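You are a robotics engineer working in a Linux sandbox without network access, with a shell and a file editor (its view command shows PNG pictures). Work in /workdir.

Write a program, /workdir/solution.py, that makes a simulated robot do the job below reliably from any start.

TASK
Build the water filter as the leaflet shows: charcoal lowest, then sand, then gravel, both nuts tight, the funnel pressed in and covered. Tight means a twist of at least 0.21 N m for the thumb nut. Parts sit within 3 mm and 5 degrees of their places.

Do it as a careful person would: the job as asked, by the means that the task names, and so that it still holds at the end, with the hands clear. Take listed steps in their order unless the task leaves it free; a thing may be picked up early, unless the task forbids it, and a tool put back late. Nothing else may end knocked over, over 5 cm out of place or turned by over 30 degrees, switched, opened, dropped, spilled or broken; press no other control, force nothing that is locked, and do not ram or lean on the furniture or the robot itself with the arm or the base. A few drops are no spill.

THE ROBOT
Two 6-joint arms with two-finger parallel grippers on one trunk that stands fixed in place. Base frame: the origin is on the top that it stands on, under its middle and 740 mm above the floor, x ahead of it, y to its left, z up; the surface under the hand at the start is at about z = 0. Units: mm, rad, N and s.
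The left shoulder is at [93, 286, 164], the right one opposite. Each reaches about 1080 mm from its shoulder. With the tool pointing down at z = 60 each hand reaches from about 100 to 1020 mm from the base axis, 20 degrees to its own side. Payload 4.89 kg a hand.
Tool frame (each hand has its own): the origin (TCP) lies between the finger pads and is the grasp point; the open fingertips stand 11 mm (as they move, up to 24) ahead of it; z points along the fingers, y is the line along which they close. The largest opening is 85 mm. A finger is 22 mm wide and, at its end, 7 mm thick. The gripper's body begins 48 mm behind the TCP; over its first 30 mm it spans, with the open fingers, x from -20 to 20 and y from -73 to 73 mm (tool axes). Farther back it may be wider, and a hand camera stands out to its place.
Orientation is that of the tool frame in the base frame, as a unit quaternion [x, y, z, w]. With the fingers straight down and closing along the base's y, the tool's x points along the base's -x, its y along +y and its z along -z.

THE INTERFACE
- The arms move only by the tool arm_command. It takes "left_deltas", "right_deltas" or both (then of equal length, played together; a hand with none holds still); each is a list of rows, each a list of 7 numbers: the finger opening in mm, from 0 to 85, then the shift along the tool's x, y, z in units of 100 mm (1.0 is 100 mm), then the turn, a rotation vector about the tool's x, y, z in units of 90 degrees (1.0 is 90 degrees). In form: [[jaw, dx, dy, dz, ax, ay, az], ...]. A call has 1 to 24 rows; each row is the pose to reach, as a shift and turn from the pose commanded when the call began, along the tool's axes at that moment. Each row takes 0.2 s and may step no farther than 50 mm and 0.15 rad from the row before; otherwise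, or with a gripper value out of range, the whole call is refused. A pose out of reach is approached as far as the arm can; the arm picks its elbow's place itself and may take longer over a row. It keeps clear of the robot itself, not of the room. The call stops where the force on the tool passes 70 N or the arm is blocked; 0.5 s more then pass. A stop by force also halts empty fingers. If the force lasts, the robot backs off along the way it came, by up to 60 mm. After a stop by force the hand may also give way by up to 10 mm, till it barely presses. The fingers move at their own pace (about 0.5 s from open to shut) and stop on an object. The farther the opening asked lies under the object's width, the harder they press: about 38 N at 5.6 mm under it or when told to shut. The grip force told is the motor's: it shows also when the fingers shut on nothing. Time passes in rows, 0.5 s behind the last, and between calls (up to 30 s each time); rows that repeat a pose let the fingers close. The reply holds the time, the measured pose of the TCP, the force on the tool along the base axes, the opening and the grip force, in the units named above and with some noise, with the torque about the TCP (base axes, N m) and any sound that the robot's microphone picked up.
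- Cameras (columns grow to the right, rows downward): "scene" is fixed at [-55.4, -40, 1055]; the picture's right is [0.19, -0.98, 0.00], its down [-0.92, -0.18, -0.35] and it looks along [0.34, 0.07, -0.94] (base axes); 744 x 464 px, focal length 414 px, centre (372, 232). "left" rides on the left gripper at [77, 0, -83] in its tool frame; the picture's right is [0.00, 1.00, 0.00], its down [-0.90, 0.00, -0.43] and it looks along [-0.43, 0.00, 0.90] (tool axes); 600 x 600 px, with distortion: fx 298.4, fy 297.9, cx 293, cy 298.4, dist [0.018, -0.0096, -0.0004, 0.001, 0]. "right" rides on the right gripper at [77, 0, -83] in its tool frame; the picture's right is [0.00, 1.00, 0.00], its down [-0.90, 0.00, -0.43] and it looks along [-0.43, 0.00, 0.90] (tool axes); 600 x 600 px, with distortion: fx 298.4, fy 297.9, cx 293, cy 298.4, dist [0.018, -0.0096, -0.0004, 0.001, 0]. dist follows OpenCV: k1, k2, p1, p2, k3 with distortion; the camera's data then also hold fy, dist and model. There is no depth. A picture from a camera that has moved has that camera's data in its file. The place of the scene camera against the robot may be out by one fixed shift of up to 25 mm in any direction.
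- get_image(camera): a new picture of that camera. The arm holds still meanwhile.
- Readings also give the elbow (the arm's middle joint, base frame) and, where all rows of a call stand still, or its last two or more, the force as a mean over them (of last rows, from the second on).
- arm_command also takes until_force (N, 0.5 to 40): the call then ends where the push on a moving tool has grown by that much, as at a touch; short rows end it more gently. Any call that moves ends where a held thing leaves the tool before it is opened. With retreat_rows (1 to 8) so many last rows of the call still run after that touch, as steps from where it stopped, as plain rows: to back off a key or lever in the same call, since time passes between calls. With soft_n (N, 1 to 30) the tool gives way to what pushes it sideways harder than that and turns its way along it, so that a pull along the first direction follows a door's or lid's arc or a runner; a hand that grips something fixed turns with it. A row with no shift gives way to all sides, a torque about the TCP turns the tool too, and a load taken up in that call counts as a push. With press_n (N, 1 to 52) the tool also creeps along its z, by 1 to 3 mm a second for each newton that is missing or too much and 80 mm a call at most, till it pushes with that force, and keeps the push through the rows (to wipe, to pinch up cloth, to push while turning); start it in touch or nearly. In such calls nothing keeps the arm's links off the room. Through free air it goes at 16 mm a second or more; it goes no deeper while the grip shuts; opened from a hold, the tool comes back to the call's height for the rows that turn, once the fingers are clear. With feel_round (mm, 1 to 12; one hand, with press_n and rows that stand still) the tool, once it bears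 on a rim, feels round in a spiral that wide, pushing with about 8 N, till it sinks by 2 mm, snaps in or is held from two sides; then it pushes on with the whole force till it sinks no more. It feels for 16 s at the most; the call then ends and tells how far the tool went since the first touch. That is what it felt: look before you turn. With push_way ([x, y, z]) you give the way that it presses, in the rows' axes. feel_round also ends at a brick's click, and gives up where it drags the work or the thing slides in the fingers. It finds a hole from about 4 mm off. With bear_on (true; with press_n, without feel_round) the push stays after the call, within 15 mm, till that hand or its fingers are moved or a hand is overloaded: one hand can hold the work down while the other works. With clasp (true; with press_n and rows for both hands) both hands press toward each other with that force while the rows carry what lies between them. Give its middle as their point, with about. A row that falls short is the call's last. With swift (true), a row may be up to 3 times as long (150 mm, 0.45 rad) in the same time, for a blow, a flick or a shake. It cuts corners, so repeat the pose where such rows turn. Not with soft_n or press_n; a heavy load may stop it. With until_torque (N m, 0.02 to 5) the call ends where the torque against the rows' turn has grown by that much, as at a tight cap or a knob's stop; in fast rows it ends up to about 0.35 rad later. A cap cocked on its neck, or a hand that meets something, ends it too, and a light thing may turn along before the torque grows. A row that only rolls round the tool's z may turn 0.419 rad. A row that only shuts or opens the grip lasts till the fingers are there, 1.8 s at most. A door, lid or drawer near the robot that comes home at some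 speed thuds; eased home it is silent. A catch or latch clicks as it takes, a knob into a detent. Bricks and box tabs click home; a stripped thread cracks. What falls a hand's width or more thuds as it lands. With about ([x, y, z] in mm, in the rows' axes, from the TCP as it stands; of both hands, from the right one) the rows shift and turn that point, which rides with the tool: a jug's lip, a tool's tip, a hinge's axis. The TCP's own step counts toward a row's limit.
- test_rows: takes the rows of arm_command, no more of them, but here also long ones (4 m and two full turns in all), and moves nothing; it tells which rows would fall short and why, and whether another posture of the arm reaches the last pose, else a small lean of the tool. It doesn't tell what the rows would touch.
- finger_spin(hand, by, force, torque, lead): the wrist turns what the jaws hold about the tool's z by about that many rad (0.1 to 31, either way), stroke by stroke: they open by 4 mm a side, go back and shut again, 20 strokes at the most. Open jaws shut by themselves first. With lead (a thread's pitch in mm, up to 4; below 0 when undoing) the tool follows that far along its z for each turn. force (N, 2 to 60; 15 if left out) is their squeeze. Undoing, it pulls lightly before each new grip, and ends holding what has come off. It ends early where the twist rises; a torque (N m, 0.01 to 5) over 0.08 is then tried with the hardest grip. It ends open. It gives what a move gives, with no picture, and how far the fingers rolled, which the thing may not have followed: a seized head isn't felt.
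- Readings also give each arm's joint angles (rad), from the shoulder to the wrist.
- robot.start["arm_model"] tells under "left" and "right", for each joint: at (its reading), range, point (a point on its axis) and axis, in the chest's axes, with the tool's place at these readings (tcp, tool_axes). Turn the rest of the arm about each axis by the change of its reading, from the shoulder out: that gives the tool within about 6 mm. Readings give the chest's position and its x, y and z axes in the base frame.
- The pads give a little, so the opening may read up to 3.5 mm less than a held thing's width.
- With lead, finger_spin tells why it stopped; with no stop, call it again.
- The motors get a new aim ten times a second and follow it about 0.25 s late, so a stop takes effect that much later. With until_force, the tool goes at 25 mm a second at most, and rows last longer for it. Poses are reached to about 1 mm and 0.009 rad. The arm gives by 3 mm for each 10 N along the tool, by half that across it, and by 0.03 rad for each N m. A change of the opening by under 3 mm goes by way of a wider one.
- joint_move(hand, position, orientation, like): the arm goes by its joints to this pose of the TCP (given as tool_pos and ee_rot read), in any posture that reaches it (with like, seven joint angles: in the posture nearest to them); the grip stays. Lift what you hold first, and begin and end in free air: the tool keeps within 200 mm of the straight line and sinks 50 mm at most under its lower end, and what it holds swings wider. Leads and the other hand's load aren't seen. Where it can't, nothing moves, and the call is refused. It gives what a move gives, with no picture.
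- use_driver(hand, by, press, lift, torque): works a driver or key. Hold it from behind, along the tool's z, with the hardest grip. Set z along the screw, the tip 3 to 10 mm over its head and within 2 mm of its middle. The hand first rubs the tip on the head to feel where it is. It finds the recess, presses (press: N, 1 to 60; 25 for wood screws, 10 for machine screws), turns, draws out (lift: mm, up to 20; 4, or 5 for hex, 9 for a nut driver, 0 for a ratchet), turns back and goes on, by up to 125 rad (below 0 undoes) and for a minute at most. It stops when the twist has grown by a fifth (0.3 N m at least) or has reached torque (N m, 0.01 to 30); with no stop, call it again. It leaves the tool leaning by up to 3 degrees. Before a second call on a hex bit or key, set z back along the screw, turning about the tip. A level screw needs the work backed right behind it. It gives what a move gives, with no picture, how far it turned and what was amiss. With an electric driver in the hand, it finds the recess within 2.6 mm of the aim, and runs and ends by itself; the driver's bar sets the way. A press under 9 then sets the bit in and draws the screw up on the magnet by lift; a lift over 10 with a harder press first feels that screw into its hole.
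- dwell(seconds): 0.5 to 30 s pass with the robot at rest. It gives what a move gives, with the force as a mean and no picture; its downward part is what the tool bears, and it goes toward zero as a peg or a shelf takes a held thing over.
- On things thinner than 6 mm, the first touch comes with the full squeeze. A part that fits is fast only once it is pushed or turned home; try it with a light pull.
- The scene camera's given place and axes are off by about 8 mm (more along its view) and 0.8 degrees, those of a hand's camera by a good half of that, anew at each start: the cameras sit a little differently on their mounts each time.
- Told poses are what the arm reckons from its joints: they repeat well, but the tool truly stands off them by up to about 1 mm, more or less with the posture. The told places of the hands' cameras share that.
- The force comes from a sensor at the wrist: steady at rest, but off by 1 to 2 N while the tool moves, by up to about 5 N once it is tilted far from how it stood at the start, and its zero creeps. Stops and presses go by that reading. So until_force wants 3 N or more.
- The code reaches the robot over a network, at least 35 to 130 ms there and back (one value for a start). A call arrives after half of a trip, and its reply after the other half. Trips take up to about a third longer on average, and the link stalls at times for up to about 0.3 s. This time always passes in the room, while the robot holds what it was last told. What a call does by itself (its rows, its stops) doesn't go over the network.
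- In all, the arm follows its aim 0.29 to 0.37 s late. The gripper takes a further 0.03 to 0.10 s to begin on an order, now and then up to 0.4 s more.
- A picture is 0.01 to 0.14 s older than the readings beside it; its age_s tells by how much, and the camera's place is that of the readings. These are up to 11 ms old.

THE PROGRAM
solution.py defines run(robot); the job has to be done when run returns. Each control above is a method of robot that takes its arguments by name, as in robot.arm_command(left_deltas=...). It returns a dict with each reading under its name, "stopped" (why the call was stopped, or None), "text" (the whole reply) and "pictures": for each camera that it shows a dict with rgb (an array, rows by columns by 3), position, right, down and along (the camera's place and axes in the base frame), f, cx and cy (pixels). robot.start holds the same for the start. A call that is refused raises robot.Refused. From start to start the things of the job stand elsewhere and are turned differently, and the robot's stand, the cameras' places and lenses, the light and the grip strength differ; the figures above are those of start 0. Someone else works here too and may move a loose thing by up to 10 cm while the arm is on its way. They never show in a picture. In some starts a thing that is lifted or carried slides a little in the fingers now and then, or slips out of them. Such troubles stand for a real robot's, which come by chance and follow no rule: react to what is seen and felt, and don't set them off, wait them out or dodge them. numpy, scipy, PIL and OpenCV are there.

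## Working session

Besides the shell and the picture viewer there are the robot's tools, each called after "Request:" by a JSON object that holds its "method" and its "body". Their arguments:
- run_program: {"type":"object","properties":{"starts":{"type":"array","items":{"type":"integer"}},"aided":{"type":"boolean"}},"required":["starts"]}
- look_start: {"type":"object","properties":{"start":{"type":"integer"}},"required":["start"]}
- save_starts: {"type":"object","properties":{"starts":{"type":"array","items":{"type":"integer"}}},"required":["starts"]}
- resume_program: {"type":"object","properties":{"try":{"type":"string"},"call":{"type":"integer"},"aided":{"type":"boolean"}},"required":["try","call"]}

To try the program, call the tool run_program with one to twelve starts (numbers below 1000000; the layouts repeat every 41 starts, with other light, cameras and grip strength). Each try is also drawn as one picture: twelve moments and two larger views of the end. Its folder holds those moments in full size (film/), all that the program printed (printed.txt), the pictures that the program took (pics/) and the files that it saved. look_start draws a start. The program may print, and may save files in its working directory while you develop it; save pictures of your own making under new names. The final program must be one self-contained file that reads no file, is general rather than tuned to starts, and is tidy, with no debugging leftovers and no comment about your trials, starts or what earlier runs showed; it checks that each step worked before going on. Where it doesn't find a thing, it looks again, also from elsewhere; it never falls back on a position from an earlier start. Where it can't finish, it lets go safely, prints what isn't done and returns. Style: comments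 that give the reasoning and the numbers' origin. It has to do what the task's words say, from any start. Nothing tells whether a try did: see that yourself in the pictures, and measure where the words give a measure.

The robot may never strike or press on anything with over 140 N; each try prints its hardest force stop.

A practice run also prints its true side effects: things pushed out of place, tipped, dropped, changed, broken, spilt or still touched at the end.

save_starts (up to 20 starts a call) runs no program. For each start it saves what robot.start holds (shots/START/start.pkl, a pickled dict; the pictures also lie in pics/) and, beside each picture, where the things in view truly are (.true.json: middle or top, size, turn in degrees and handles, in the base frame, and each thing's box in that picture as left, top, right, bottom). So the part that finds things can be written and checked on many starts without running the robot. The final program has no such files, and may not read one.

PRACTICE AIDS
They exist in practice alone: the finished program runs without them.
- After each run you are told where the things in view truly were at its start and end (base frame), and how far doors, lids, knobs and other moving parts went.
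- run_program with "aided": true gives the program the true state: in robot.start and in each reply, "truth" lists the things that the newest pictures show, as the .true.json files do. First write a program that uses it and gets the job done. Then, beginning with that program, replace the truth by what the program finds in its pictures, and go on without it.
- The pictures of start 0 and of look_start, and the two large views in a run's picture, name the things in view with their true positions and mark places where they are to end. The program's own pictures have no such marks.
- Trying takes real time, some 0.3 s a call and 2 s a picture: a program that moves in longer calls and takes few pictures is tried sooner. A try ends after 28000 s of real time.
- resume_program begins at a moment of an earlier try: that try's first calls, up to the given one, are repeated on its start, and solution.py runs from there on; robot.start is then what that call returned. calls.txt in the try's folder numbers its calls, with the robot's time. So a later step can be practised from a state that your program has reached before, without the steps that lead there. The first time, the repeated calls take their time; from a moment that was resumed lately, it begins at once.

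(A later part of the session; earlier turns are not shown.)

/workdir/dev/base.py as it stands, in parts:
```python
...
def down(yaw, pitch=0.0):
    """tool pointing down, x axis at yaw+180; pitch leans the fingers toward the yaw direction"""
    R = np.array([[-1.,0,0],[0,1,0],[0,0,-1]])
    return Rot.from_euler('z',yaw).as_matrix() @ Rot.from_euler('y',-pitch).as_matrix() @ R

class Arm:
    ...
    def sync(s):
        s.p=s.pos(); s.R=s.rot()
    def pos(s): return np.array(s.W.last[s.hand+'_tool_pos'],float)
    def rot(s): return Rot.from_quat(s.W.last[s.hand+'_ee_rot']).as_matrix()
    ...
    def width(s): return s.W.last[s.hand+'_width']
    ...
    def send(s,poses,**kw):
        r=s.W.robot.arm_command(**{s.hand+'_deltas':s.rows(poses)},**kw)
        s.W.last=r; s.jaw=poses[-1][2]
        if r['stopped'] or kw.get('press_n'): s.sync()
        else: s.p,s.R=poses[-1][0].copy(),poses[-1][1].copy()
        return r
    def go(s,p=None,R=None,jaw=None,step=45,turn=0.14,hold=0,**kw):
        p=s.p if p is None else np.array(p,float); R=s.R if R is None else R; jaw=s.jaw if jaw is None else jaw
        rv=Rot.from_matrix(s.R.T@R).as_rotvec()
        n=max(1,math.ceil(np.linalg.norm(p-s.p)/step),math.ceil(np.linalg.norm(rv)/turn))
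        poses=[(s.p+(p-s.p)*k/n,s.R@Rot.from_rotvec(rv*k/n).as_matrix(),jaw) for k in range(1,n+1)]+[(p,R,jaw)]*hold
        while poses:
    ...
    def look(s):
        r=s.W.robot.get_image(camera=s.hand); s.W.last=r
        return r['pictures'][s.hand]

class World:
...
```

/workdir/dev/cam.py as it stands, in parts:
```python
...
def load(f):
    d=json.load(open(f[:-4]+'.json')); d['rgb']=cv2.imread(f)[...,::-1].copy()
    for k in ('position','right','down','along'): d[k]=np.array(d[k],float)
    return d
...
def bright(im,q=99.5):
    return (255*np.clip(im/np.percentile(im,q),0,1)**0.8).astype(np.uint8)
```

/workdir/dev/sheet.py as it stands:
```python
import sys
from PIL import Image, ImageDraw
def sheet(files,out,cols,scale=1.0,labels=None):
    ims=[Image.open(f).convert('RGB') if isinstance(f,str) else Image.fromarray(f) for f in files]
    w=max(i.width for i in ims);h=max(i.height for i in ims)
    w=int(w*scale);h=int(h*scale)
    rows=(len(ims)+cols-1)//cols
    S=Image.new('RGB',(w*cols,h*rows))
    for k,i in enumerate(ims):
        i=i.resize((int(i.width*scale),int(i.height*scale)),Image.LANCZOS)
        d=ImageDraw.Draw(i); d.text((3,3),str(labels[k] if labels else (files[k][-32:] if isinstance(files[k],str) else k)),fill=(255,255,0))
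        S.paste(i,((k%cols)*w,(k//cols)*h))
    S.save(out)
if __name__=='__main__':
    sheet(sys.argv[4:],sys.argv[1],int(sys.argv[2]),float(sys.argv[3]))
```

View /workdir/view/a.png

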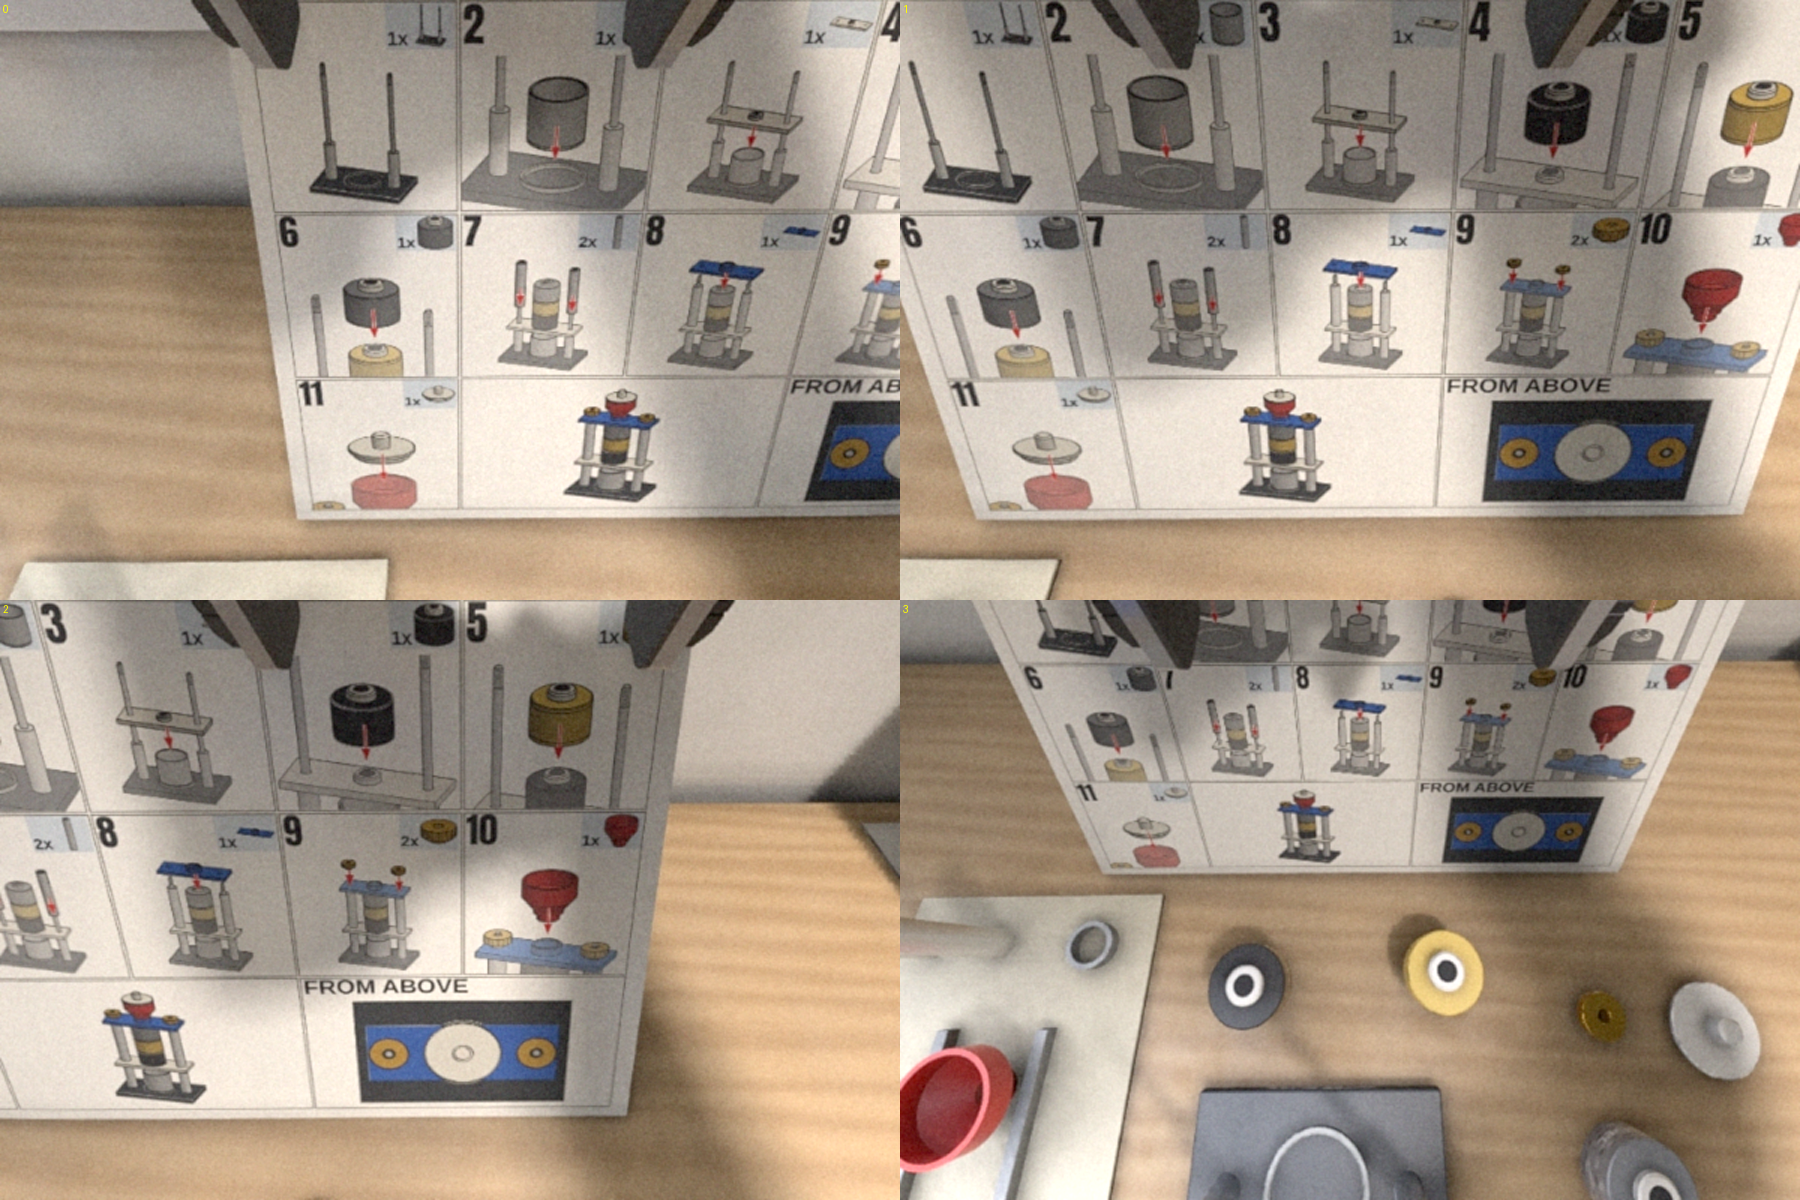

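View /workdir/view/b.png

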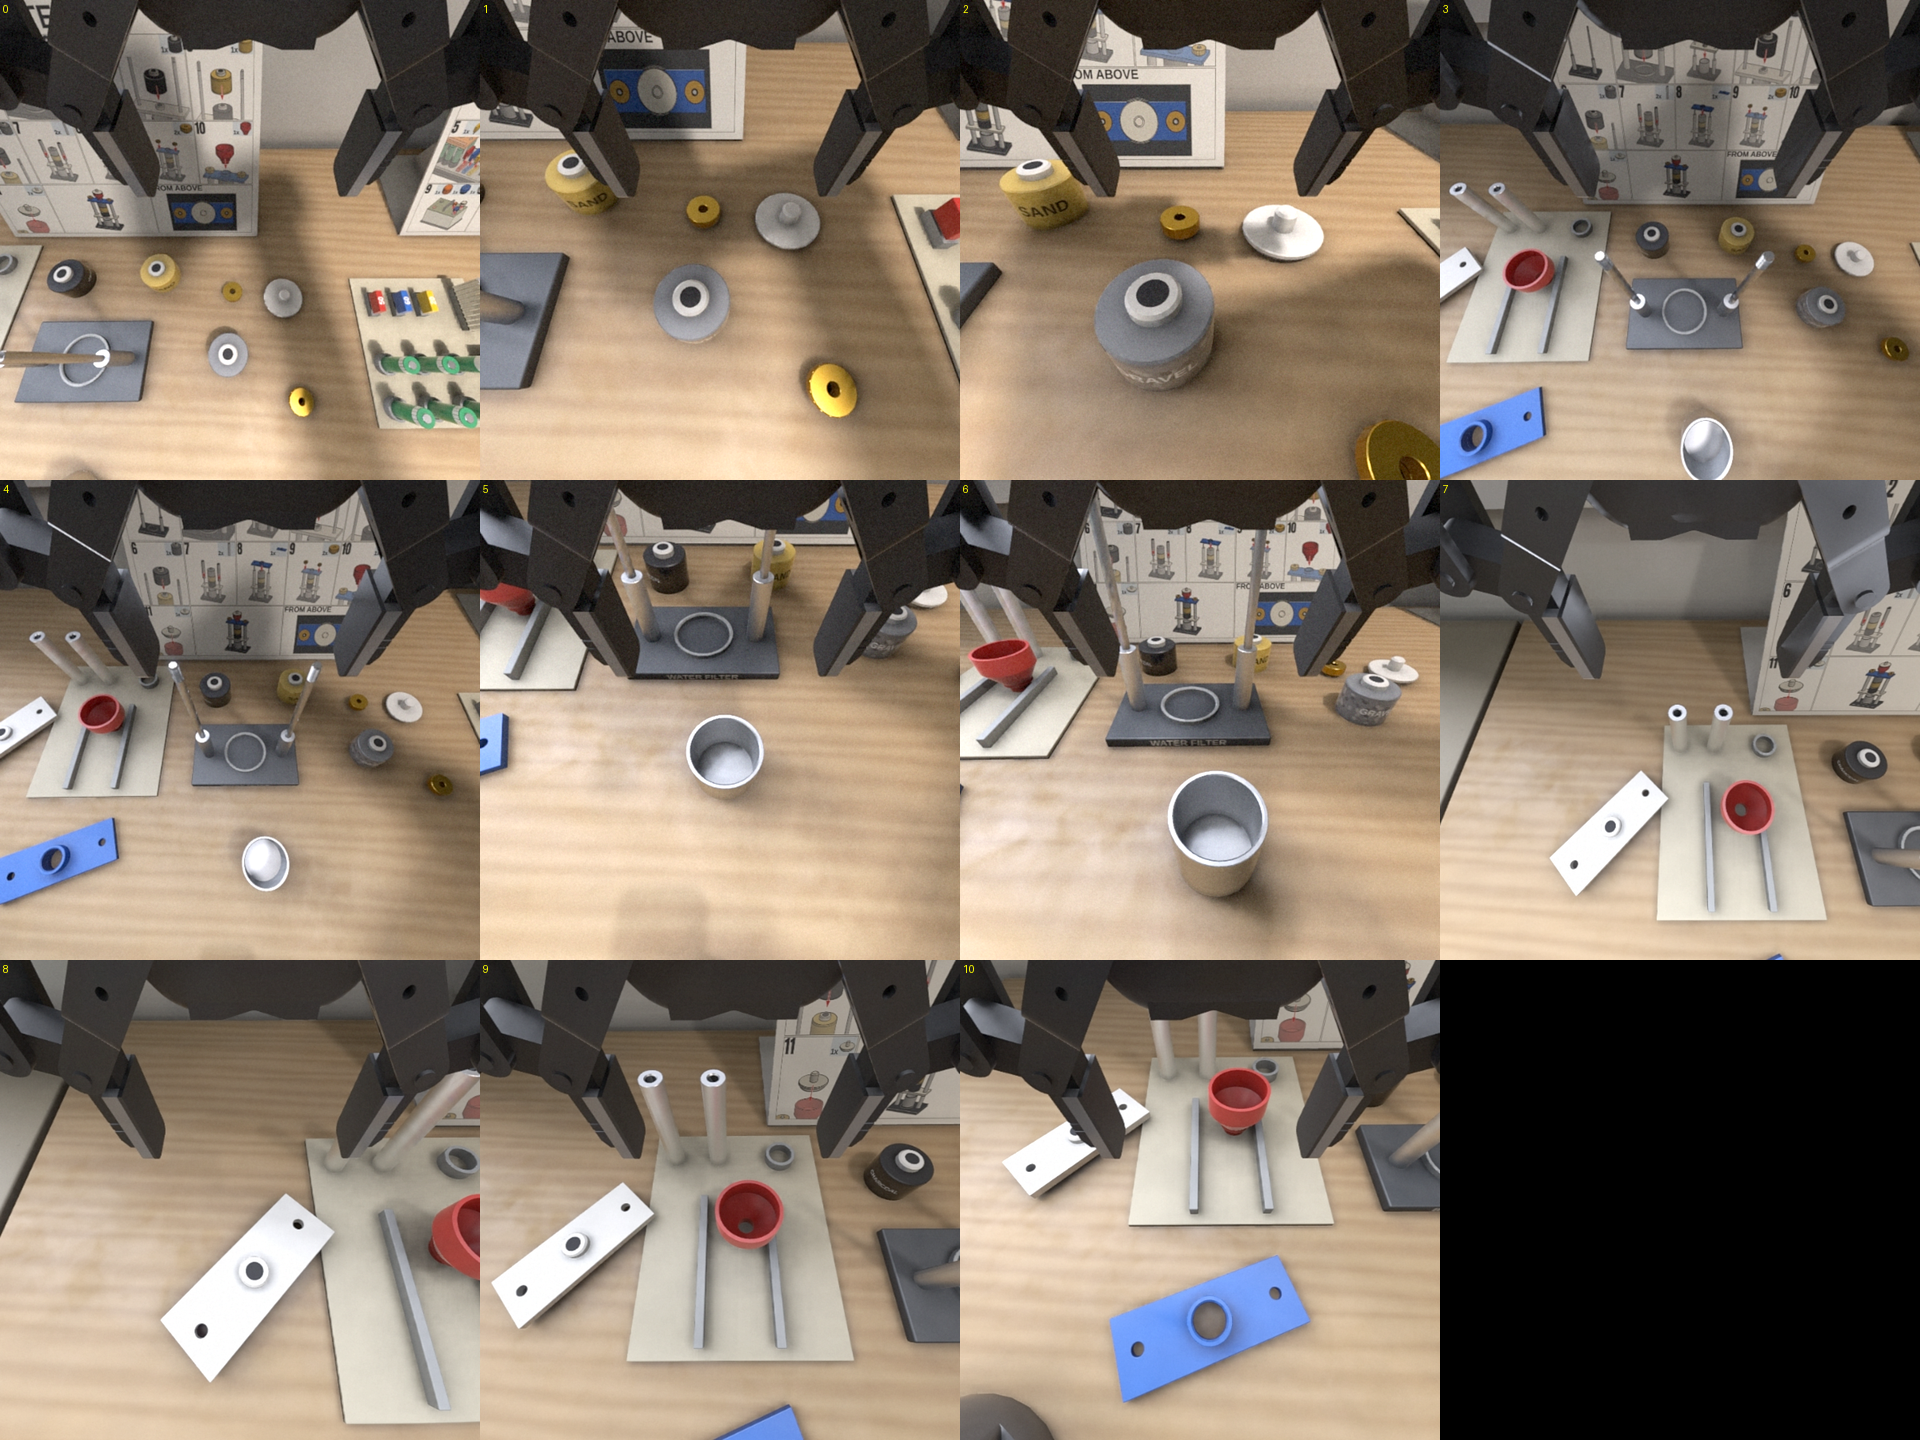

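```bash
cd /workdir; cat > dev/truth.py <<'E'
import json,glob
def truth(s):
    T={}
    for f in glob.glob(f'/workdir/shots/{s}/pics/000_*.true.json'):
        for t in json.load(open(f))['things']:
            T[(t['name'],tuple(t['centre']))]=t
    return list(T.values())
E
python3 - <<'E'
import sys,pickle; sys.path.insert(0,'dev')
from truth import *
import numpy as np, collections
A=collections.defaultdict(list)
for s in range(40):
    T=truth(s)
    for t in T: A[t['name']].append((s,t))
    g=lambda n:[f"{[int(x) for x in t['centre']]} y{t['yaw']:.0f} t{t['tilt']}".replace(', ',',') for t in T if t['name']==n]
    if s>=20: print(s,'St',*g('filter stand'),'Sp',*g('spout plate'),'Tp',*g('top plate'),'F',*g('funnel'))
for n,v in A.items():
    C=np.array([t['centre'] for s,t in v]); 
    print(n,len(v),C.min(0),C.max(0),'sizes',set(tuple(t['size']) for s,t in v),'tilt',sorted(t['tilt'] for s,t in v if t['tilt']))
for n,v in A.items():
    for s,t in v:
        c=np.array(t['centre'][:2]); d=min(np.linalg.norm(c-[60,420]),np.linalg.norm(c-[60,-420]))
        if d<190 or c[0]<90: print(s,n,c,round(d),end='; ')
print()
for s in range(40):
    d=pickle.load(open(f'shots/{s}/start.pkl','rb'))
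    if d['pictures']['scene']['position'][2]<800: print(s,d['pictures']['scene']['position'],end=' ')
    if s<4: print(d['arm_model']['left']['point'][0],d['pictures']['left']['f'],d['pictures']['left']['cx'],d['pictures']['left']['dist'])
E
```

```text
20 St [233,-59,111] y89 t0 Sp [165,148,12] y-39 t0 Tp [300,270,27] y-83 t0 F [421,99,26] y95 t0
21 St [312,66,111] y-91 t0 Sp [114,277,12] y-154 t7 Tp [309,402,19] y-76 t7 F [122,98,26] y-6 t0
22 St [272,-39,111] y82 t0 Sp [124,183,18] y111 t29 Tp [237,224,27] y-72 t0 F [333,-173,26] y83 t0
23 St [212,-109,111] y-90 t0 Sp [174,255,17] y115 t4 Tp [112,-59,10] y-95 t0 F [322,133,31] y-45 t0
24 St [339,121,111] y147 t0 Sp [232,323,17] y-153 t10 Tp [332,489,13] y86 t3 F [546,469,26] y24 t0
25 St [318,-28,111] y-169 t0 Sp [487,283,12] y-104 t0 Tp [276,178,27] y-77 t0 F [378,108,31] y-173 t0
26 St [239,-16,111] y-67 t0 Sp [213,244,15] y-172 t15 Tp [342,212,27] y-99 t0 F [422,118,31] y-85 t0
27 St [338,2,111] y-91 t0 Sp [122,111,12] y3 t0 Tp [527,323,10] y-87 t0 F [241,403,26] y43 t0
28 St [199,-67,111] y152 t0 Sp [157,107,12] y-117 t0 Tp [417,39,20] y55 t9 F [329,346,26] y-5 t0
29 St [167,37,111] y73 t0 Sp [200,234,12] y106 t0 Tp [347,74,18] y14 t20 F [527,279,26] y-60 t0
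30 St [267,12,111] y101 t0 Sp [579,264,12] y81 t0 Tp [254,320,19] y-18 t12 F
31 St [275,9,111] y-175 t0 Sp Tp [301,171,25] y-9 t17 F [471,365,26] y85 t0
32 St [146,17,111] y65 t0 Sp [116,245,12] y71 t0 Tp [384,124,10] y-180 t0 F [407,43,26] y92 t0
33 St [282,-74,111] y86 t0 Sp [212,217,18] y99 t12 Tp [418,36,20] y-83 t9 F [556,231,26] y129 t0
34 St [348,-38,111] y-94 t0 Sp [301,163,19] y89 t12 Tp [375,339,13] y-76 t3 F [130,177,26] y167 t0
35 St [334,-36,111] y-64 t0 Sp [145,179,12] y-16 t0 Tp [364,367,10] y180 t0 F [582,272,26] y85 t0
36 St [133,134,111] y17 t0 Sp [399,555,12] y137 t0 Tp [325,295,23] y-3 t17 F [528,412,26] y143 t0
37 St [348,7,111] y-96 t0 Sp [132,72,12] y171 t0 Tp [172,304,24] y31 t11 F [572,279,26] y-136 t0
38 St [385,-48,111] y0 t0 Sp [509,291,12] y161 t0 Tp [292,90,25] y-11 t15 F [253,197,31] y-110 t0
39 St [347,13,111] y-84 t0 Sp [211,19,12] y-90 t0 Tp [184,339,24] y-60 t12 F [272,203,31] y5 t0
filter stand 40 [ 133. -151.  111.] [404. 134. 111.] sizes {(160.0, 100.0, 223.0)} tilt []
steel cup 40 [  98. -332.   26.] [455. 103.  26.] sizes {(54.0, 54.0, 52.0)} tilt []
spacer sleeve 80 [291. 160.  59.] [465. 468.  59.] sizes {(20.0, 20.0, 108.0)} tilt []
spout plate 39 [81.  4. 12.] [579. 555.  20.] sizes {(144.0, 54.0, 24.0)} tilt [2, 4, 5, 7, 7, 10, 12, 12, 12, 12, 15, 21, 22, 25, 29]
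top plate 40 [112. -59.  10.] [527. 563.  27.] sizes {(144.0, 54.0, 19.0)} tilt [3, 3, 5, 6, 6, 7, 7, 9, 9, 9, 9, 9, 11, 12, 12, 12, 15, 17, 17, 20, 23]
charcoal cartridge 40 [  70. -382.   22.] [513. 104.  22.] sizes {(52.0, 52.0, 43.0)} tilt []
sand cartridge 40 [ 125. -408.   22.] [512. 134.  22.] sizes {(52.0, 52.0, 43.0)} tilt []
gravel cartridge 38 [  77. -396.   22.] [597.  64.  22.] sizes {(52.0, 52.0, 43.0)} tilt []
funnel lid 38 [  18. -362.   14.] [606.   6.  14.] sizes {(59.0, 59.0, 27.0)} tilt []
thumb nut 76 [  63. -452.    8.] [589. 185.   8.] sizes {(30.0, 30.0, 15.0)} tilt []
funnel 38 [ 122. -173.   22.] [582. 469.  32.] sizes {(58.0, 58.0, 52.0)} tilt [5, 61, 62]
leaflet 41 [ 514. -780.  133.] [623. 106. 133.] sizes {(420.0, 193.0, 265.0)} tilt []
red fuse 33 [ 347. -490.   23.] [ 397. -290.   23.] sizes {(9.0, 29.0, 33.0)} tilt []
blue fuse 19 [ 347. -526.   23.] [ 397. -326.   23.] sizes {(9.0, 29.0, 33.0)} tilt []
yellow fuse 5 [ 347. -562.   23.] [ 397. -462.   23.] sizes {(9.0, 29.0, 33.0)} tilt []
parts holder 21 [ 240. -558.   10.] [381. 386.  14.] sizes {(190.0, 240.0, 27.0), (183.0, 195.0, 19.0)} tilt []
battery cell 3 [ 317. -490.   38.] [ 317. -390.   38.] sizes {(18.0, 18.0, 65.0)} tilt []
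13 steel cup [  98. -245.] 179; 30 steel cup [ 194. -295.] 183; 3 spout plate [142. 290.] 154; 4 spout plate [175. 301.] 165; 7 spout plate [ 81. 182.] 239; 13 spout plate [138. 258.] 180; 16 spout plate [216. 440.] 157; 21 spout plate [114. 277.] 153; 32 spout plate [116. 245.] 184; 1 top plate [200. 345.] 159; 37 top plate [172. 304.] 161; 39 top plate [184. 339.] 148; 20 charcoal cartridge [  70. -101.] 319; 21 charcoal cartridge [ 129. -246.] 187; 28 sand cartridge [ 191. -346.] 150; 7 gravel cartridge [  77. -286.] 135; 6 funnel lid [  69. -223.] 197; 17 funnel lid [ 226. -362.] 176; 23 funnel lid [  18. -267.] 159; 31 funnel lid [ 211. -311.] 186; 32 funnel lid [ 159. -268.] 181; 22 thumb nut [ 63. -93.] 327; 25 thumb nut [ 155. -342.] 123; 33 thumb nut [ 228. -371.] 175; 34 thumb nut [ 167. -303.] 159; 27 funnel [241. 403.] 182; 
[60.0, 420.0, 0.0] 298.4 293.0 [ 0.018  -0.0096 -0.0004  0.001   0.    ]
1 [ 28.6 816.8 687.7] [60.0, 420.0, 0.0] 298.4 293.0 [ 0.018  -0.0096 -0.0004  0.001   0.    ]
[60.0, 420.0, 0.0] 298.4 293.0 [ 0.018  -0.0096 -0.0004  0.001   0.    ]
[60.0, 420.0, 0.0] 298.4 293.0 [ 0.018  -0.0096 -0.0004  0.001   0.    ]
9 [  49.  -698.3  480.9] 29 [ -48.6 -750.8  438.6] 30 [  24.  -740.9  399.1] 31 [  -4.  -793.4  438.2] 37 [122.6 729.1 620. ] 
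```

```bash
cd /workdir; python3 - <<'E'
import sys,glob; sys.path.insert(0,'dev')
from sheet import sheet; from cam import *
P='runs/005_start2/pics/'
L=[('022_right',[329,-177,22],90),('022_right',[408,-257,14],90),('022_right',[416,-179,8],50),('020_right',[275,-270,8],50),
('049_left',[376,234,31],90),('047_left',[376,234,31],90),('043_left',[355,397,15],170),('049_left',[182,262,10],170),
('047_left',[465,288,100],90),('029_right',[325,72,210],60),('029_right',[325,-38,210],60),('035_right',[325,17,40],190)]
sheet([bright(aim(load(P+f+'.png'),p,s,400)) for f,p,s in L],'view/a.png',4,1.0)
E
```

```text
(no output)
```

View /workdir/view/a.png

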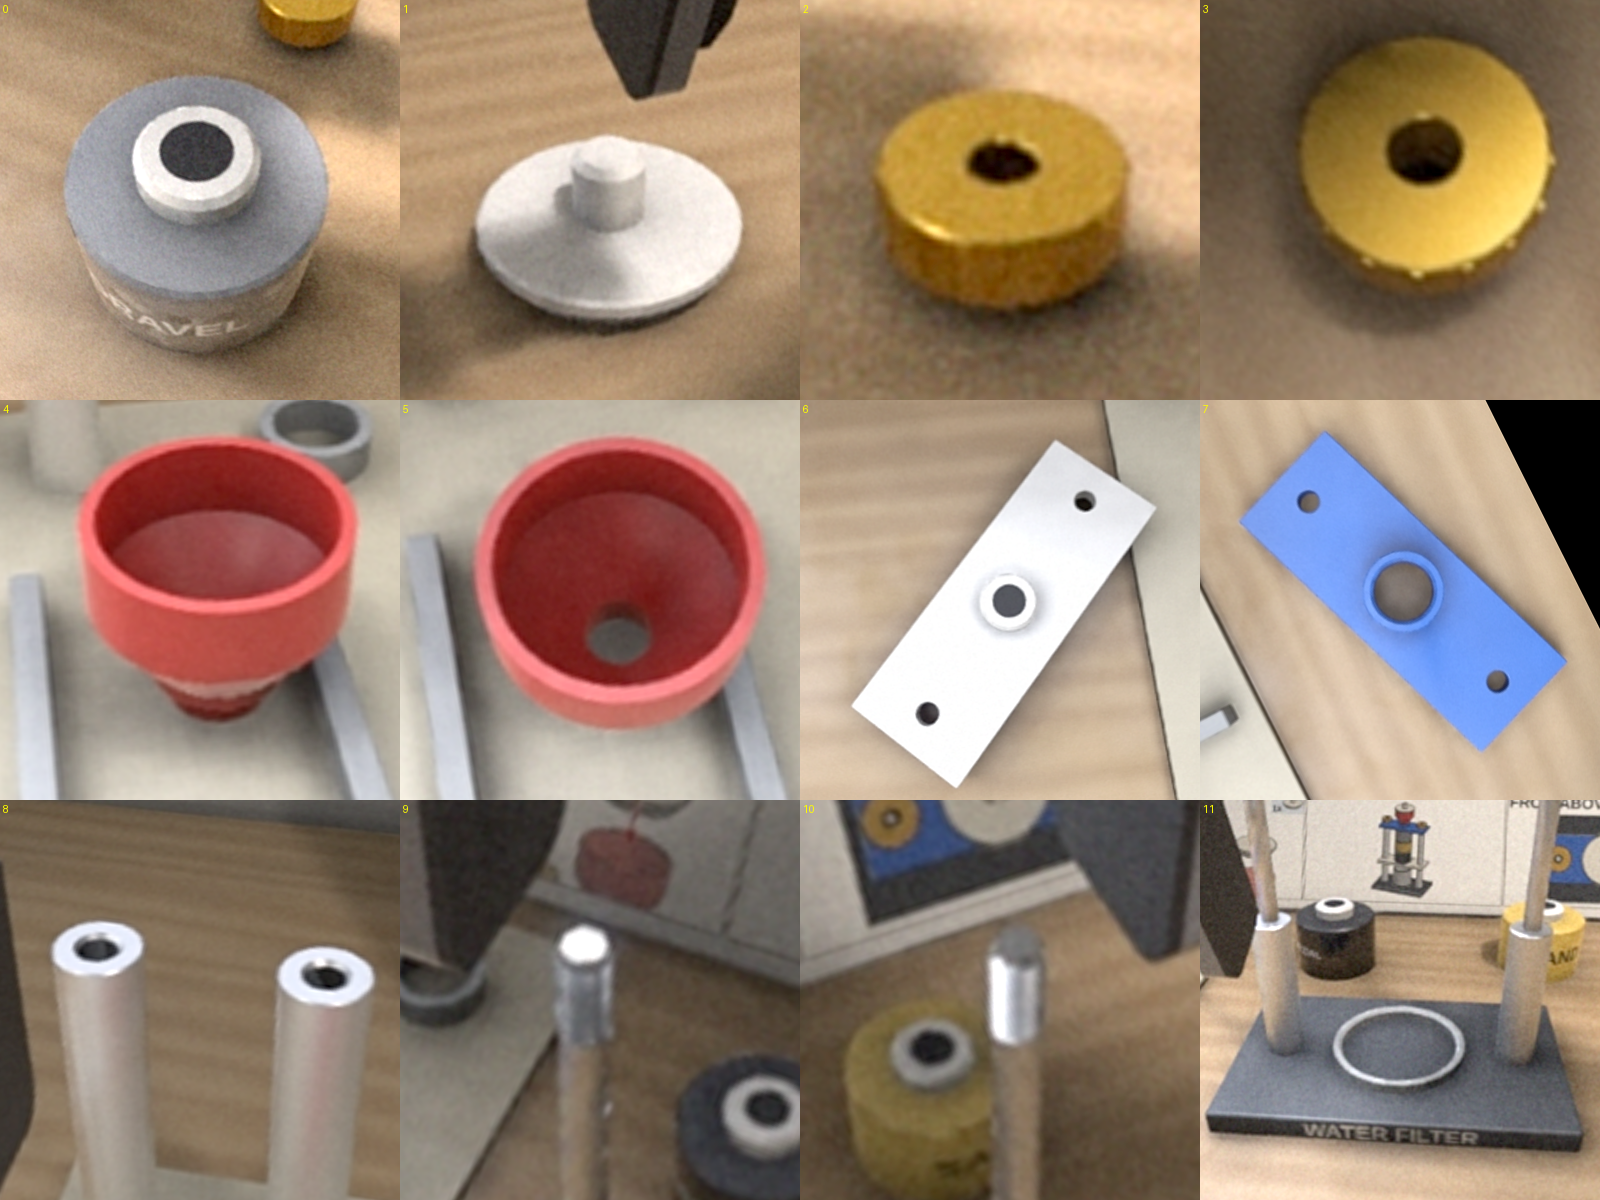

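```bash
cd /workdir; cat dev/base.py > solution.py; cat >> solution.py <<'E'
def side(yaw):
    # tool horizontal along yaw, tool x horizontal
    z=np.array([math.cos(yaw),math.sin(yaw),0]); y=np.array([0,0,1.0]); 
    return z,y
def run(robot):
    W=World(robot); R=W.R; L=W.L
    T={}
    for t in robot.start['truth']: T.setdefault(t['name'],[]).append(t)
    S=np.array([380,0,400.])
    def viewer(A,sg,dist,dz=0):
        # camera looks along -sg*y
        a=-sg*(math.pi/2-0.444)   # tool heading
        z=np.array([math.cos(a),math.sin(a),0]); x=np.array([-abs(math.sin(a)),-sg*abs(math.cos(a)),0]); y=np.cross(z,x)
        Rm=np.stack([x,y,z],1)
        cam=S+[0,sg*dist,dz]
        return cam-Rm@[77,0,-83],Rm
    def look_from(A,sg,dist,dz=0):
        p,Rm=viewer(A,sg,dist,dz); A.go(p,Rm); A.look()
    R.go([400,-200,400]); L.go([450,330,400])
    p,Rm=viewer(L,1,260); L.go(p,Rm)
    R.go(S-[0,0,60]); L.look(); R.go(jaw=52,hold=4); L.look(); R.go(R=down(1.57)); L.look();R.go(jaw=24,hold=4); L.look(); R.go(jaw=85,hold=4); L.look()
    R.go(R=down(0))
    def show(A,B,sg,t,z,open_,yaw,w):
        c=np.array(t['centre'])
        A.go([c[0],c[1],400]); A.go([c[0],c[1],z+110],down(yaw),open_); A.go([c[0],c[1],z],step=20); A.look()
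        r=A.go(jaw=max(w-8,0)); print(t['name'],A.width(),r[A.hand+'_grasp_force']); A.look()
        A.go([c[0],c[1],400]); A.look()
        A.go(S+[0,0,15],down(sg*1.57)); print(A.width(), robot.dwell(seconds=1)[A.hand+'_wrist_force'])
        look_from(B,sg,135); look_from(B,sg,135,-60); p,Rm=viewer(B,sg,260); B.go(p,Rm)
        A.go([c[0],c[1],400],down(yaw)); A.go([c[0],c[1],z+30]); A.go([c[0],c[1],z+0.5],step=10); A.go(jaw=open_); A.go([c[0],c[1],400])
    show(R,L,1,T['gravel cartridge'][0],44,75,0,52)
    show(R,L,1,T['funnel lid'][0],40,40,0,14)
    show(R,L,1,T['thumb nut'][0],31,50,0,30)
    show(R,L,1,T['steel cup'][0],55,75,0,54)
    R.go([450,-330,400],down(0)); L.go([450,330,400],down(0))
    p,Rm=viewer(R,-1,260); R.go(p,Rm)
    show(L,R,-1,T['funnel'][0],60,80,0,58)
    show(L,R,-1,T['spout plate'][0],26,80,math.radians(-44),54)
    show(L,R,-1,T['spacer sleeve'][0],100,45,1.57,20)
E
```

```text
(no output)
```

Request:
{"method": "run_program", "body": {"starts": [2], "aided": true}}

```text
start 2: the program ran to its end; ended at 240 s after 159 calls; force stops 0; side effects: none; picture: runs/006_start2/film.png
truly, at the start (base frame, mm): filter stand middle [325.0, 17.0, 111.0], turned 90.0 degrees; steel cup middle [180.0, -6.0, 26.0], turned -77.0 degrees; spacer sleeve middle [465.0, 313.0, 59.0], turned -90.0 degrees; spacer sleeve middle [465.0, 263.0, 59.0], turned -90.0 degrees; spout plate middle [355.0, 397.0, 12.0], turned -44.0 degrees; top plate middle [182.0, 262.0, 10.0], turned -70.0 degrees; charcoal cartridge middle [437.0, 68.0, 22.0], turned -54.0 degrees; sand cartridge middle [445.0, -68.0, 22.0], turned -162.0 degrees; gravel cartridge middle [329.0, -177.0, 22.0], turned -176.0 degrees; funnel lid middle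 [408.0, -257.0, 14.0], turned -176.0 degrees; thumb nut middle [416.0, -179.0, 8.0], turned -168.0 degrees; thumb nut middle [275.0, -270.0, 8.0], turned 50.0 degrees; funnel middle [376.0, 234.0, 31.0], turned -2.0 degrees; leaflet middle [614.0, -10.0, 133.0], turned -90.0 degrees; parts holder middle [381.0, 243.0, 14.0], turned -90.0 degrees
truly, at the end (base frame, mm): filter stand middle [325.0, 17.0, 111.0], turned 90.0 degrees; steel cup middle [180.0, -6.0, 26.0], turned -77.0 degrees; spacer sleeve middle [465.0, 313.0, 59.0], turned -90.0 degrees; spacer sleeve middle [465.0, 263.0, 59.0], turned -90.0 degrees; spout plate middle [417.0, 437.0, 12.0], turned -43.0 degrees; top plate middle [182.0, 262.0, 10.0], turned -70.0 degrees; charcoal cartridge middle [437.0, 68.0, 22.0], turned -54.0 degrees; sand cartridge middle [445.0, -68.0, 22.0], turned -162.0 degrees; gravel cartridge middle [329.0, -177.0, 22.0], turned -176.0 degrees; funnel lid middle [408.0, -257.0, 14.0], turned -176.0 degrees; thumb nut middle [416.0, -179.0, 8.0], turned -167.0 degrees; thumb nut middle [275.0, -270.0, 8.0], turned 50.0 degrees; funnel middle [376.0, 234.0, 31.0], turned -2.0 degrees; red fuse middle [397.0, -390.0, 23.0], turned -90.0 degrees; blue fuse middle [397.0, -426.0, 23.0], turned -90.0 degrees; battery cell middle [317.0, -390.0, 38.0], turned -90.0 degrees
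gravel cartridge 51.9 20.3
51.9 [-0.2, -0.4, -0.7]
funnel lid 16.1 18.0
16.1 [0.1, -0.3, -0.1]
thumb nut 29.3 20.3
29.3 [0.0, -1.0, 0.0]
steel cup 53.2 20.3
53.2 [-0.5, -0.4, -1.0]
funnel 50.4 0.1
50.4 [0.7, 0.5, 0.1]
spout plate 46.4 0.1
46.4 [0.2, 0.0, -0.3]
spacer sleeve 12.1 0.1
12.3 [0.0, -0.2, -0.4]
```

```bash
cd /workdir; ls -la --time-style=full-iso runs/006_start2 | head -5; python3 - <<'E'
import sys,glob; sys.path.insert(0,'dev')
from sheet import sheet; from cam import *
f=sorted(glob.glob('runs/006_start2/pics/*[t].png')); f=[x for x in f if '000_' not in x]
for x in f: print(x[-13:-4],load(x)['position'].round(),end='; ')
sheet([bright(load(x)['rgb']) for x in f[:5]+f[29:]],'view/a.png',8,0.38,labels=[x[-13:] for x in f[:5]+f[29:]])
E
```

```text
total 1624
drwxr-xr-x 4 agent agent    4096 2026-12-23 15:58:58.389694029 +0000 .
drwxr-xr-x 6 agent agent    4096 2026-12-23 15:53:19.165679722 +0000 ..
-rw-r--r-- 1 agent agent    3512 1970-01-01 00:00:00.000000000 +0000 calls.txt
drwxr-xr-x 2 agent agent    4096 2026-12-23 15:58:58.333694027 +0000 film
/006_left [379. 264. 402.]; /008_left [379. 264. 402.]; /011_left [379. 264. 402.]; /013_left [379. 264. 402.]; /015_left [379. 264. 402.]; 022_right [ 252. -177.  128.]; 024_right [ 252. -177.  128.]; 026_right [ 252. -177.  483.]; /031_left [379. 251. 402.]; /033_left [379. 252. 342.]; 046_right [ 330. -257.  123.]; 049_right [ 330. -257.  123.]; 051_right [ 331. -257.  483.]; /056_left [379. 255. 402.]; /058_left [378. 257. 342.]; 071_right [ 338. -179.  114.]; 074_right [ 338. -179.  114.]; 076_right [ 338. -180.  483.]; /081_left [379. 255. 402.]; /083_left [378. 256. 343.]; 096_right [102.  -6. 139.]; 098_right [102.  -6. 139.]; 101_right [102.  -7. 483.]; /106_left [379. 254. 402.]; /108_left [378. 256.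 342.]; /124_left [296. 362. 149.]; /126_left [296. 362. 149.]; /128_left [299. 352. 489.]; 133_right [ 379. -252.  403.]; 135_right [ 378. -254.  343.]; /147_left [298. 580. 122.]; /149_left [298. 580. 122.]; /151_left [301. 567. 496.]; 156_right [ 379. -253.  403.]; 158_right [ 378. -254.  342.]; /170_left [463. 362. 188.]; /172_left [463. 362. 188.]; /174_left [465. 352. 488.]; 180_right [ 379. -253.  402.]; 182_right [ 378. -254.  342.]; 
```

View /workdir/view/a.png

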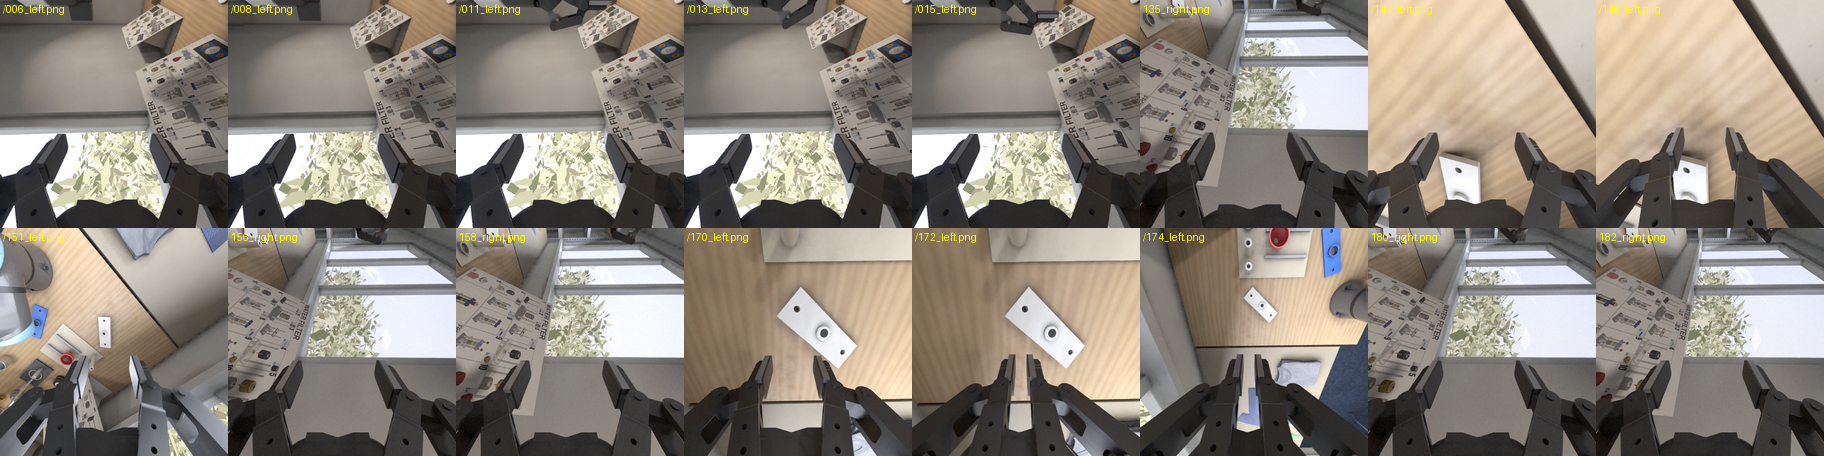

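```bash
cd /workdir; cat > dev/kin.py <<'E'
import math, numpy as np
def ik(hand,p,R):
    s=1 if hand=='left' else -1
    B=np.array([60,420*s,164.]); z=R[:,2]
    W=np.asarray(p)-242*z-B; d=math.hypot(W[0],W[1])
    if d<140: return None
    phi=math.atan2(W[1],W[0])+s*math.asin(134/d)
    u=np.array([math.cos(phi),math.sin(phi),0]); n=np.array([-u[1],u[0],0])
    a=np.cross(z,n); a/=np.linalg.norm(a)
    W1=W-100*a; r=W1@u; h=W1[2]
    c=(r*r+h*h-425**2-392**2)/(2*425*392)
    if abs(c)>=1: return None
    q4=math.acos(c); q2=math.atan2(r,h)-math.atan2(392*math.sin(q4),425+392*c)
    q5=q2+q4+math.pi/2-math.atan2(a@u,a[2])
    q6=math.acos(s*(z@n))
    x=-R[:,0]; q7=s*math.atan2(np.cross(a,x)@-z,a@x)
    return np.array([-s*phi,q2,0,q4,q5,q6,q7])
if __name__=='__main__':
    from scipy.spatial.transform import Rotation as Rot
    print(ik('right',[400.5,-10.5,329.7],Rot.from_quat([0,0.901,-0.002,0.434]).as_matrix()).round(3),[0.906,-0.04,0.0,2.056,2.67,2.236,0.674])
    print(ik('left',[675.6,439.3,265.8],Rot.from_quat([0,1,0,0]).as_matrix()).round(3),[-0.25,0.274,0.0,1.464,1.737,1.571,-0.251])
E
python3 dev/kin.py
python3 - <<'E'
s=open('dev/base.py').read()
s=s.replace("""        else: s.p,s.R=poses[-1][0].copy(),poses[-1][1].copy()
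""","""        else:
            s.p,s.R=poses[-1][0].copy(),poses[-1][1].copy()
            e=np.linalg.norm(s.pos()-s.p); a=Rot.from_matrix(s.R.T@s.rot()).magnitude()
            if e>3 or a>0.03:
                print('SHORT',s.hand,s.p.round(),s.pos(),round(a,3),[l for l in r['text'].split('\\n') if not l.startswith(('left_','right_','chest','time'))]); s.sync()
""")
open('dev/base.py','w').write(s)
E
cat dev/base.py > solution.py; cat >> solution.py <<'E'
def run(robot):
    W=World(robot); R=W.R; L=W.L
    T={}
    for t in robot.start['truth']: T.setdefault(t['name'],[]).append(t)
    S=np.array([380,0,400.])
    def viewer(A,sg,dist,dz=0,pitch=1.125):
        Rm=down(-sg*math.pi/2,pitch)
        cam=S+[0,sg*dist,dz]
        return cam-Rm@[77,0,-83],Rm
    def look_from(A,sg,dist,dz=0):
        p,Rm=viewer(A,sg,dist,dz); A.go(p,Rm); A.look()
    R.go([400,-200,400]); L.go([450,330,400])
    p,Rm=viewer(L,1,260); L.go(p,Rm); print(W.last['text'])
    R.go(S-[0,0,30]); L.look(); R.go(R=down(1.57)); L.look();R.go(jaw=52,hold=4); L.look(); R.go(jaw=24,hold=4); L.look(); R.go(R=down(-1.57)); L.look()
    R.go(R=down(0))
    def show(A,B,sg,t,z,open_,yaw,w):
        c=np.array(t['centre'])
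        A.go([c[0],c[1],400]); A.go([c[0],c[1],z+110],down(yaw),open_); A.look()
        t=min([u for u in W.last['truth'] if u['name']==t['name']],key=lambda u:np.linalg.norm(u['centre']-c)); print(t['name'],c,t['centre']); c=np.array(t['centre'])
        A.go([c[0],c[1],z+110]); A.go([c[0],c[1],z],step=20)
        r=A.go(jaw=max(w-8,0)); print(t['name'],A.width(),r[A.hand+'_grasp_force']); A.look()
        A.go([c[0],c[1],400])
        A.go(S+[0,0,15],down(0)); print(A.width(), robot.dwell(seconds=1)[A.hand+'_wrist_force'])
        A.go(R=down(sg*1.57))
        look_from(B,sg,170,-25); look_from(B,sg,150,-100); p,Rm=viewer(B,sg,260); B.go(p,Rm)
        A.go([c[0],c[1],400],down(yaw)); A.go([c[0],c[1],z+30]); A.go([c[0],c[1],z+0.5],step=10); A.go(jaw=open_); A.go([c[0],c[1],400])
    show(R,L,1,T['gravel cartridge'][0],48,75,0,52)
    show(R,L,1,T['funnel lid'][0],40,40,0,14)
    show(R,L,1,T['thumb nut'][0],31,50,0,30)
    R.go([450,-330,400],down(0)); L.go([450,330,400],down(0))
    p,Rm=viewer(R,-1,260); R.go(p,Rm)
    show(L,R,-1,T['funnel'][0],62,80,0,58)
    show(L,R,-1,T['spout plate'][0],26,80,math.radians(-44),54)
    show(L,R,-1,T['spacer sleeve'][0],100,45,0,20)
    show(L,R,-1,T['top plate'][0],23,80,math.radians(-70),54)
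E
```

```text
[ 0.906 -0.039  0.     2.056  2.672  0.905  0.672] [0.906, -0.04, 0.0, 2.056, 2.67, 2.236, 0.674]
[-0.251  0.273  0.     1.465  1.739  1.571 -0.251] [-0.25, 0.274, 0.0, 1.464, 1.737, 1.571, -0.251]
```

Request:
{"method": "run_program", "body": {"starts": [2], "aided": true}}

```text
start 2: the program ran to its end; ended at 255 s after 165 calls; force stops 0; side effects: none; picture: runs/007_start2/film.png
truly, at the start (base frame, mm): filter stand middle [325.0, 17.0, 111.0], turned 90.0 degrees; steel cup middle [180.0, -6.0, 26.0], turned -77.0 degrees; spacer sleeve middle [465.0, 313.0, 59.0], turned -90.0 degrees; spacer sleeve middle [465.0, 263.0, 59.0], turned -90.0 degrees; spout plate middle [355.0, 397.0, 12.0], turned -44.0 degrees; top plate middle [182.0, 262.0, 10.0], turned -70.0 degrees; charcoal cartridge middle [437.0, 68.0, 22.0], turned -54.0 degrees; sand cartridge middle [445.0, -68.0, 22.0], turned -162.0 degrees; gravel cartridge middle [329.0, -177.0, 22.0], turned -176.0 degrees; funnel lid middle [408.0, -257.0, 14.0], turned -176.0 degrees; thumb nut middle [416.0, -179.0, 8.0], turned -168.0 degrees; thumb nut middle [275.0, -270.0, 8.0], turned 50.0 degrees; funnel middle [376.0, 234.0, 31.0], turned -2.0 degrees; leaflet middle [614.0, -10.0, 133.0], turned -90.0 degrees; parts holder middle [381.0, 243.0, 14.0], turned -90.0 degrees
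truly, at the end (base frame, mm): filter stand middle [325.0, 17.0, 111.0], turned 90.0 degrees; steel cup middle [180.0, -6.0, 26.0], turned -77.0 degrees; spacer sleeve middle [465.0, 314.0, 59.0], turned -90.0 degrees; spacer sleeve middle [465.0, 263.0, 59.0], turned -90.0 degrees; spout plate middle [339.0, 413.0, 12.0], turned -44.0 degrees; top plate middle [182.0, 262.0, 10.0], turned -70.0 degrees; charcoal cartridge middle [437.0, 68.0, 22.0], turned -54.0 degrees; sand cartridge middle [445.0, -68.0, 22.0], turned -162.0 degrees; gravel cartridge middle [330.0, -177.0, 22.0], turned -176.0 degrees; funnel lid middle [408.0, -257.0, 14.0], turned -176.0 degrees; thumb nut middle [416.0, -179.0, 8.0], turned -167.0 degrees; thumb nut middle [275.0, -270.0, 8.0], turned 50.0 degrees; funnel middle [375.0, 235.0, 31.0], turned -2.0 degrees; parts holder middle [381.0, 243.0, 14.0], turned -90.0 degrees; leaflet middle [614.0, -10.0, 133.0], turned -90.0 degrees
_joint angles: [0.237, -0.248, 0.0, 1.651, 1.403, 1.571, 0.237]
right_elbow: [-43.1, -438.0, 575.9]
left joints allow a turn about the tool's z of: [0.873, -5.061]
chest position: [-0.0, -0.0, 163.9]
chest axes: [[1.0, 0.0, 0.0], [0.0, 1.0, 0.0], [0.0, 0.0, 1.0]]
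gravel cartridge [ 329. -177.   22.] [329.0, -177.0, 22.0]
gravel cartridge 51.9 20.4
51.9 [0.0, -0.3, -0.9]
funnel lid [ 408. -257.   14.] [408.0, -257.0, 14.0]
funnel lid 16.1 17.8
16.1 [0.2, -0.5, 0.0]
thumb nut [ 416. -179.    8.] [416.0, -179.0, 8.0]
thumb nut 29.3 20.8
29.3 [-0.3, -0.4, -0.6]
funnel [376. 234.  31.] [376.0, 234.0, 31.0]
funnel 58.1 20.7
58.1 [0.0, -0.4, -0.3]
spout plate [355. 397.  12.] [355.0, 397.0, 12.0]
spout plate 53.9 20.7
53.9 [0.6, -0.1, -1.2]
SHORT right [380. -62. 409.] [379.7 -68.4 408.9] 0.019 ["right joints allow a turn about the tool's z of: [4.538, -1.396]"]
STOP stopped in row 2 (right hand): the held thing left the tool; the commanded pose is now the measured one
SHORT left [355. 397.  56.] [354.7 398.5  58.9] 0.007 ["left joints allow a turn about the tool's z of: [1.745, -4.189]"]
SHORT left [355. 397. 400.] [356.6 395.6 397.7] 0.002 ["left joints allow a turn about the tool's z of: [1.92, -4.189]"]
spacer sleeve [465. 313.  59.] [465.0, 313.0, 59.0]
spacer sleeve 20.0 20.7
20.0 [0.2, 0.0, -1.2]
STOP stopped in row 9 (left hand): the arm was blocked (arm near the robot's body); the commanded pose is now the measured one
top plate [182. 262.  10.] [182.0, 262.0, 10.0]
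SHORT left [182. 262.  23.] [180.9 262.9  68.9] 0.004 ["left hand out of reach, approached as far as the arm can: row 4 (row 4: the arm would meet the robot's body; short by 9.0 mm and 0.0 rad)", "left joints allow a turn about the tool's z of: [0.0, 0.0]", 'stops so far: 1']
top plate 46.4 0.0
46.4 [0.3, 0.4, -0.5]
SHORT left [182. 262.  53.] [181.4 261.1 110. ] 0.002 ["left hand out of reach, approached as far as the arm can: row 7 (row 7: the arm would meet the robot's body; short by 14.0 mm and 0.0 rad)", "left joints allow a turn about the tool's z of: [0.0, -0.349]", 'stops so far: 1']
SHORT left [182. 262.  24.] [181.5 261.1 110. ] 0.002 ["left hand out of reach, approached as far as the arm can: row 1 (row 1: the arm would meet the robot's body; short by 10.0 mm and 0.0 rad)", "left joints allow a turn about the tool's z of: [0.0, -0.349]", 'stops so far: 1']
STOP stopped in row 1 (left hand): the arm was blocked (arm near the robot's body); the commanded pose is now the measured one
```

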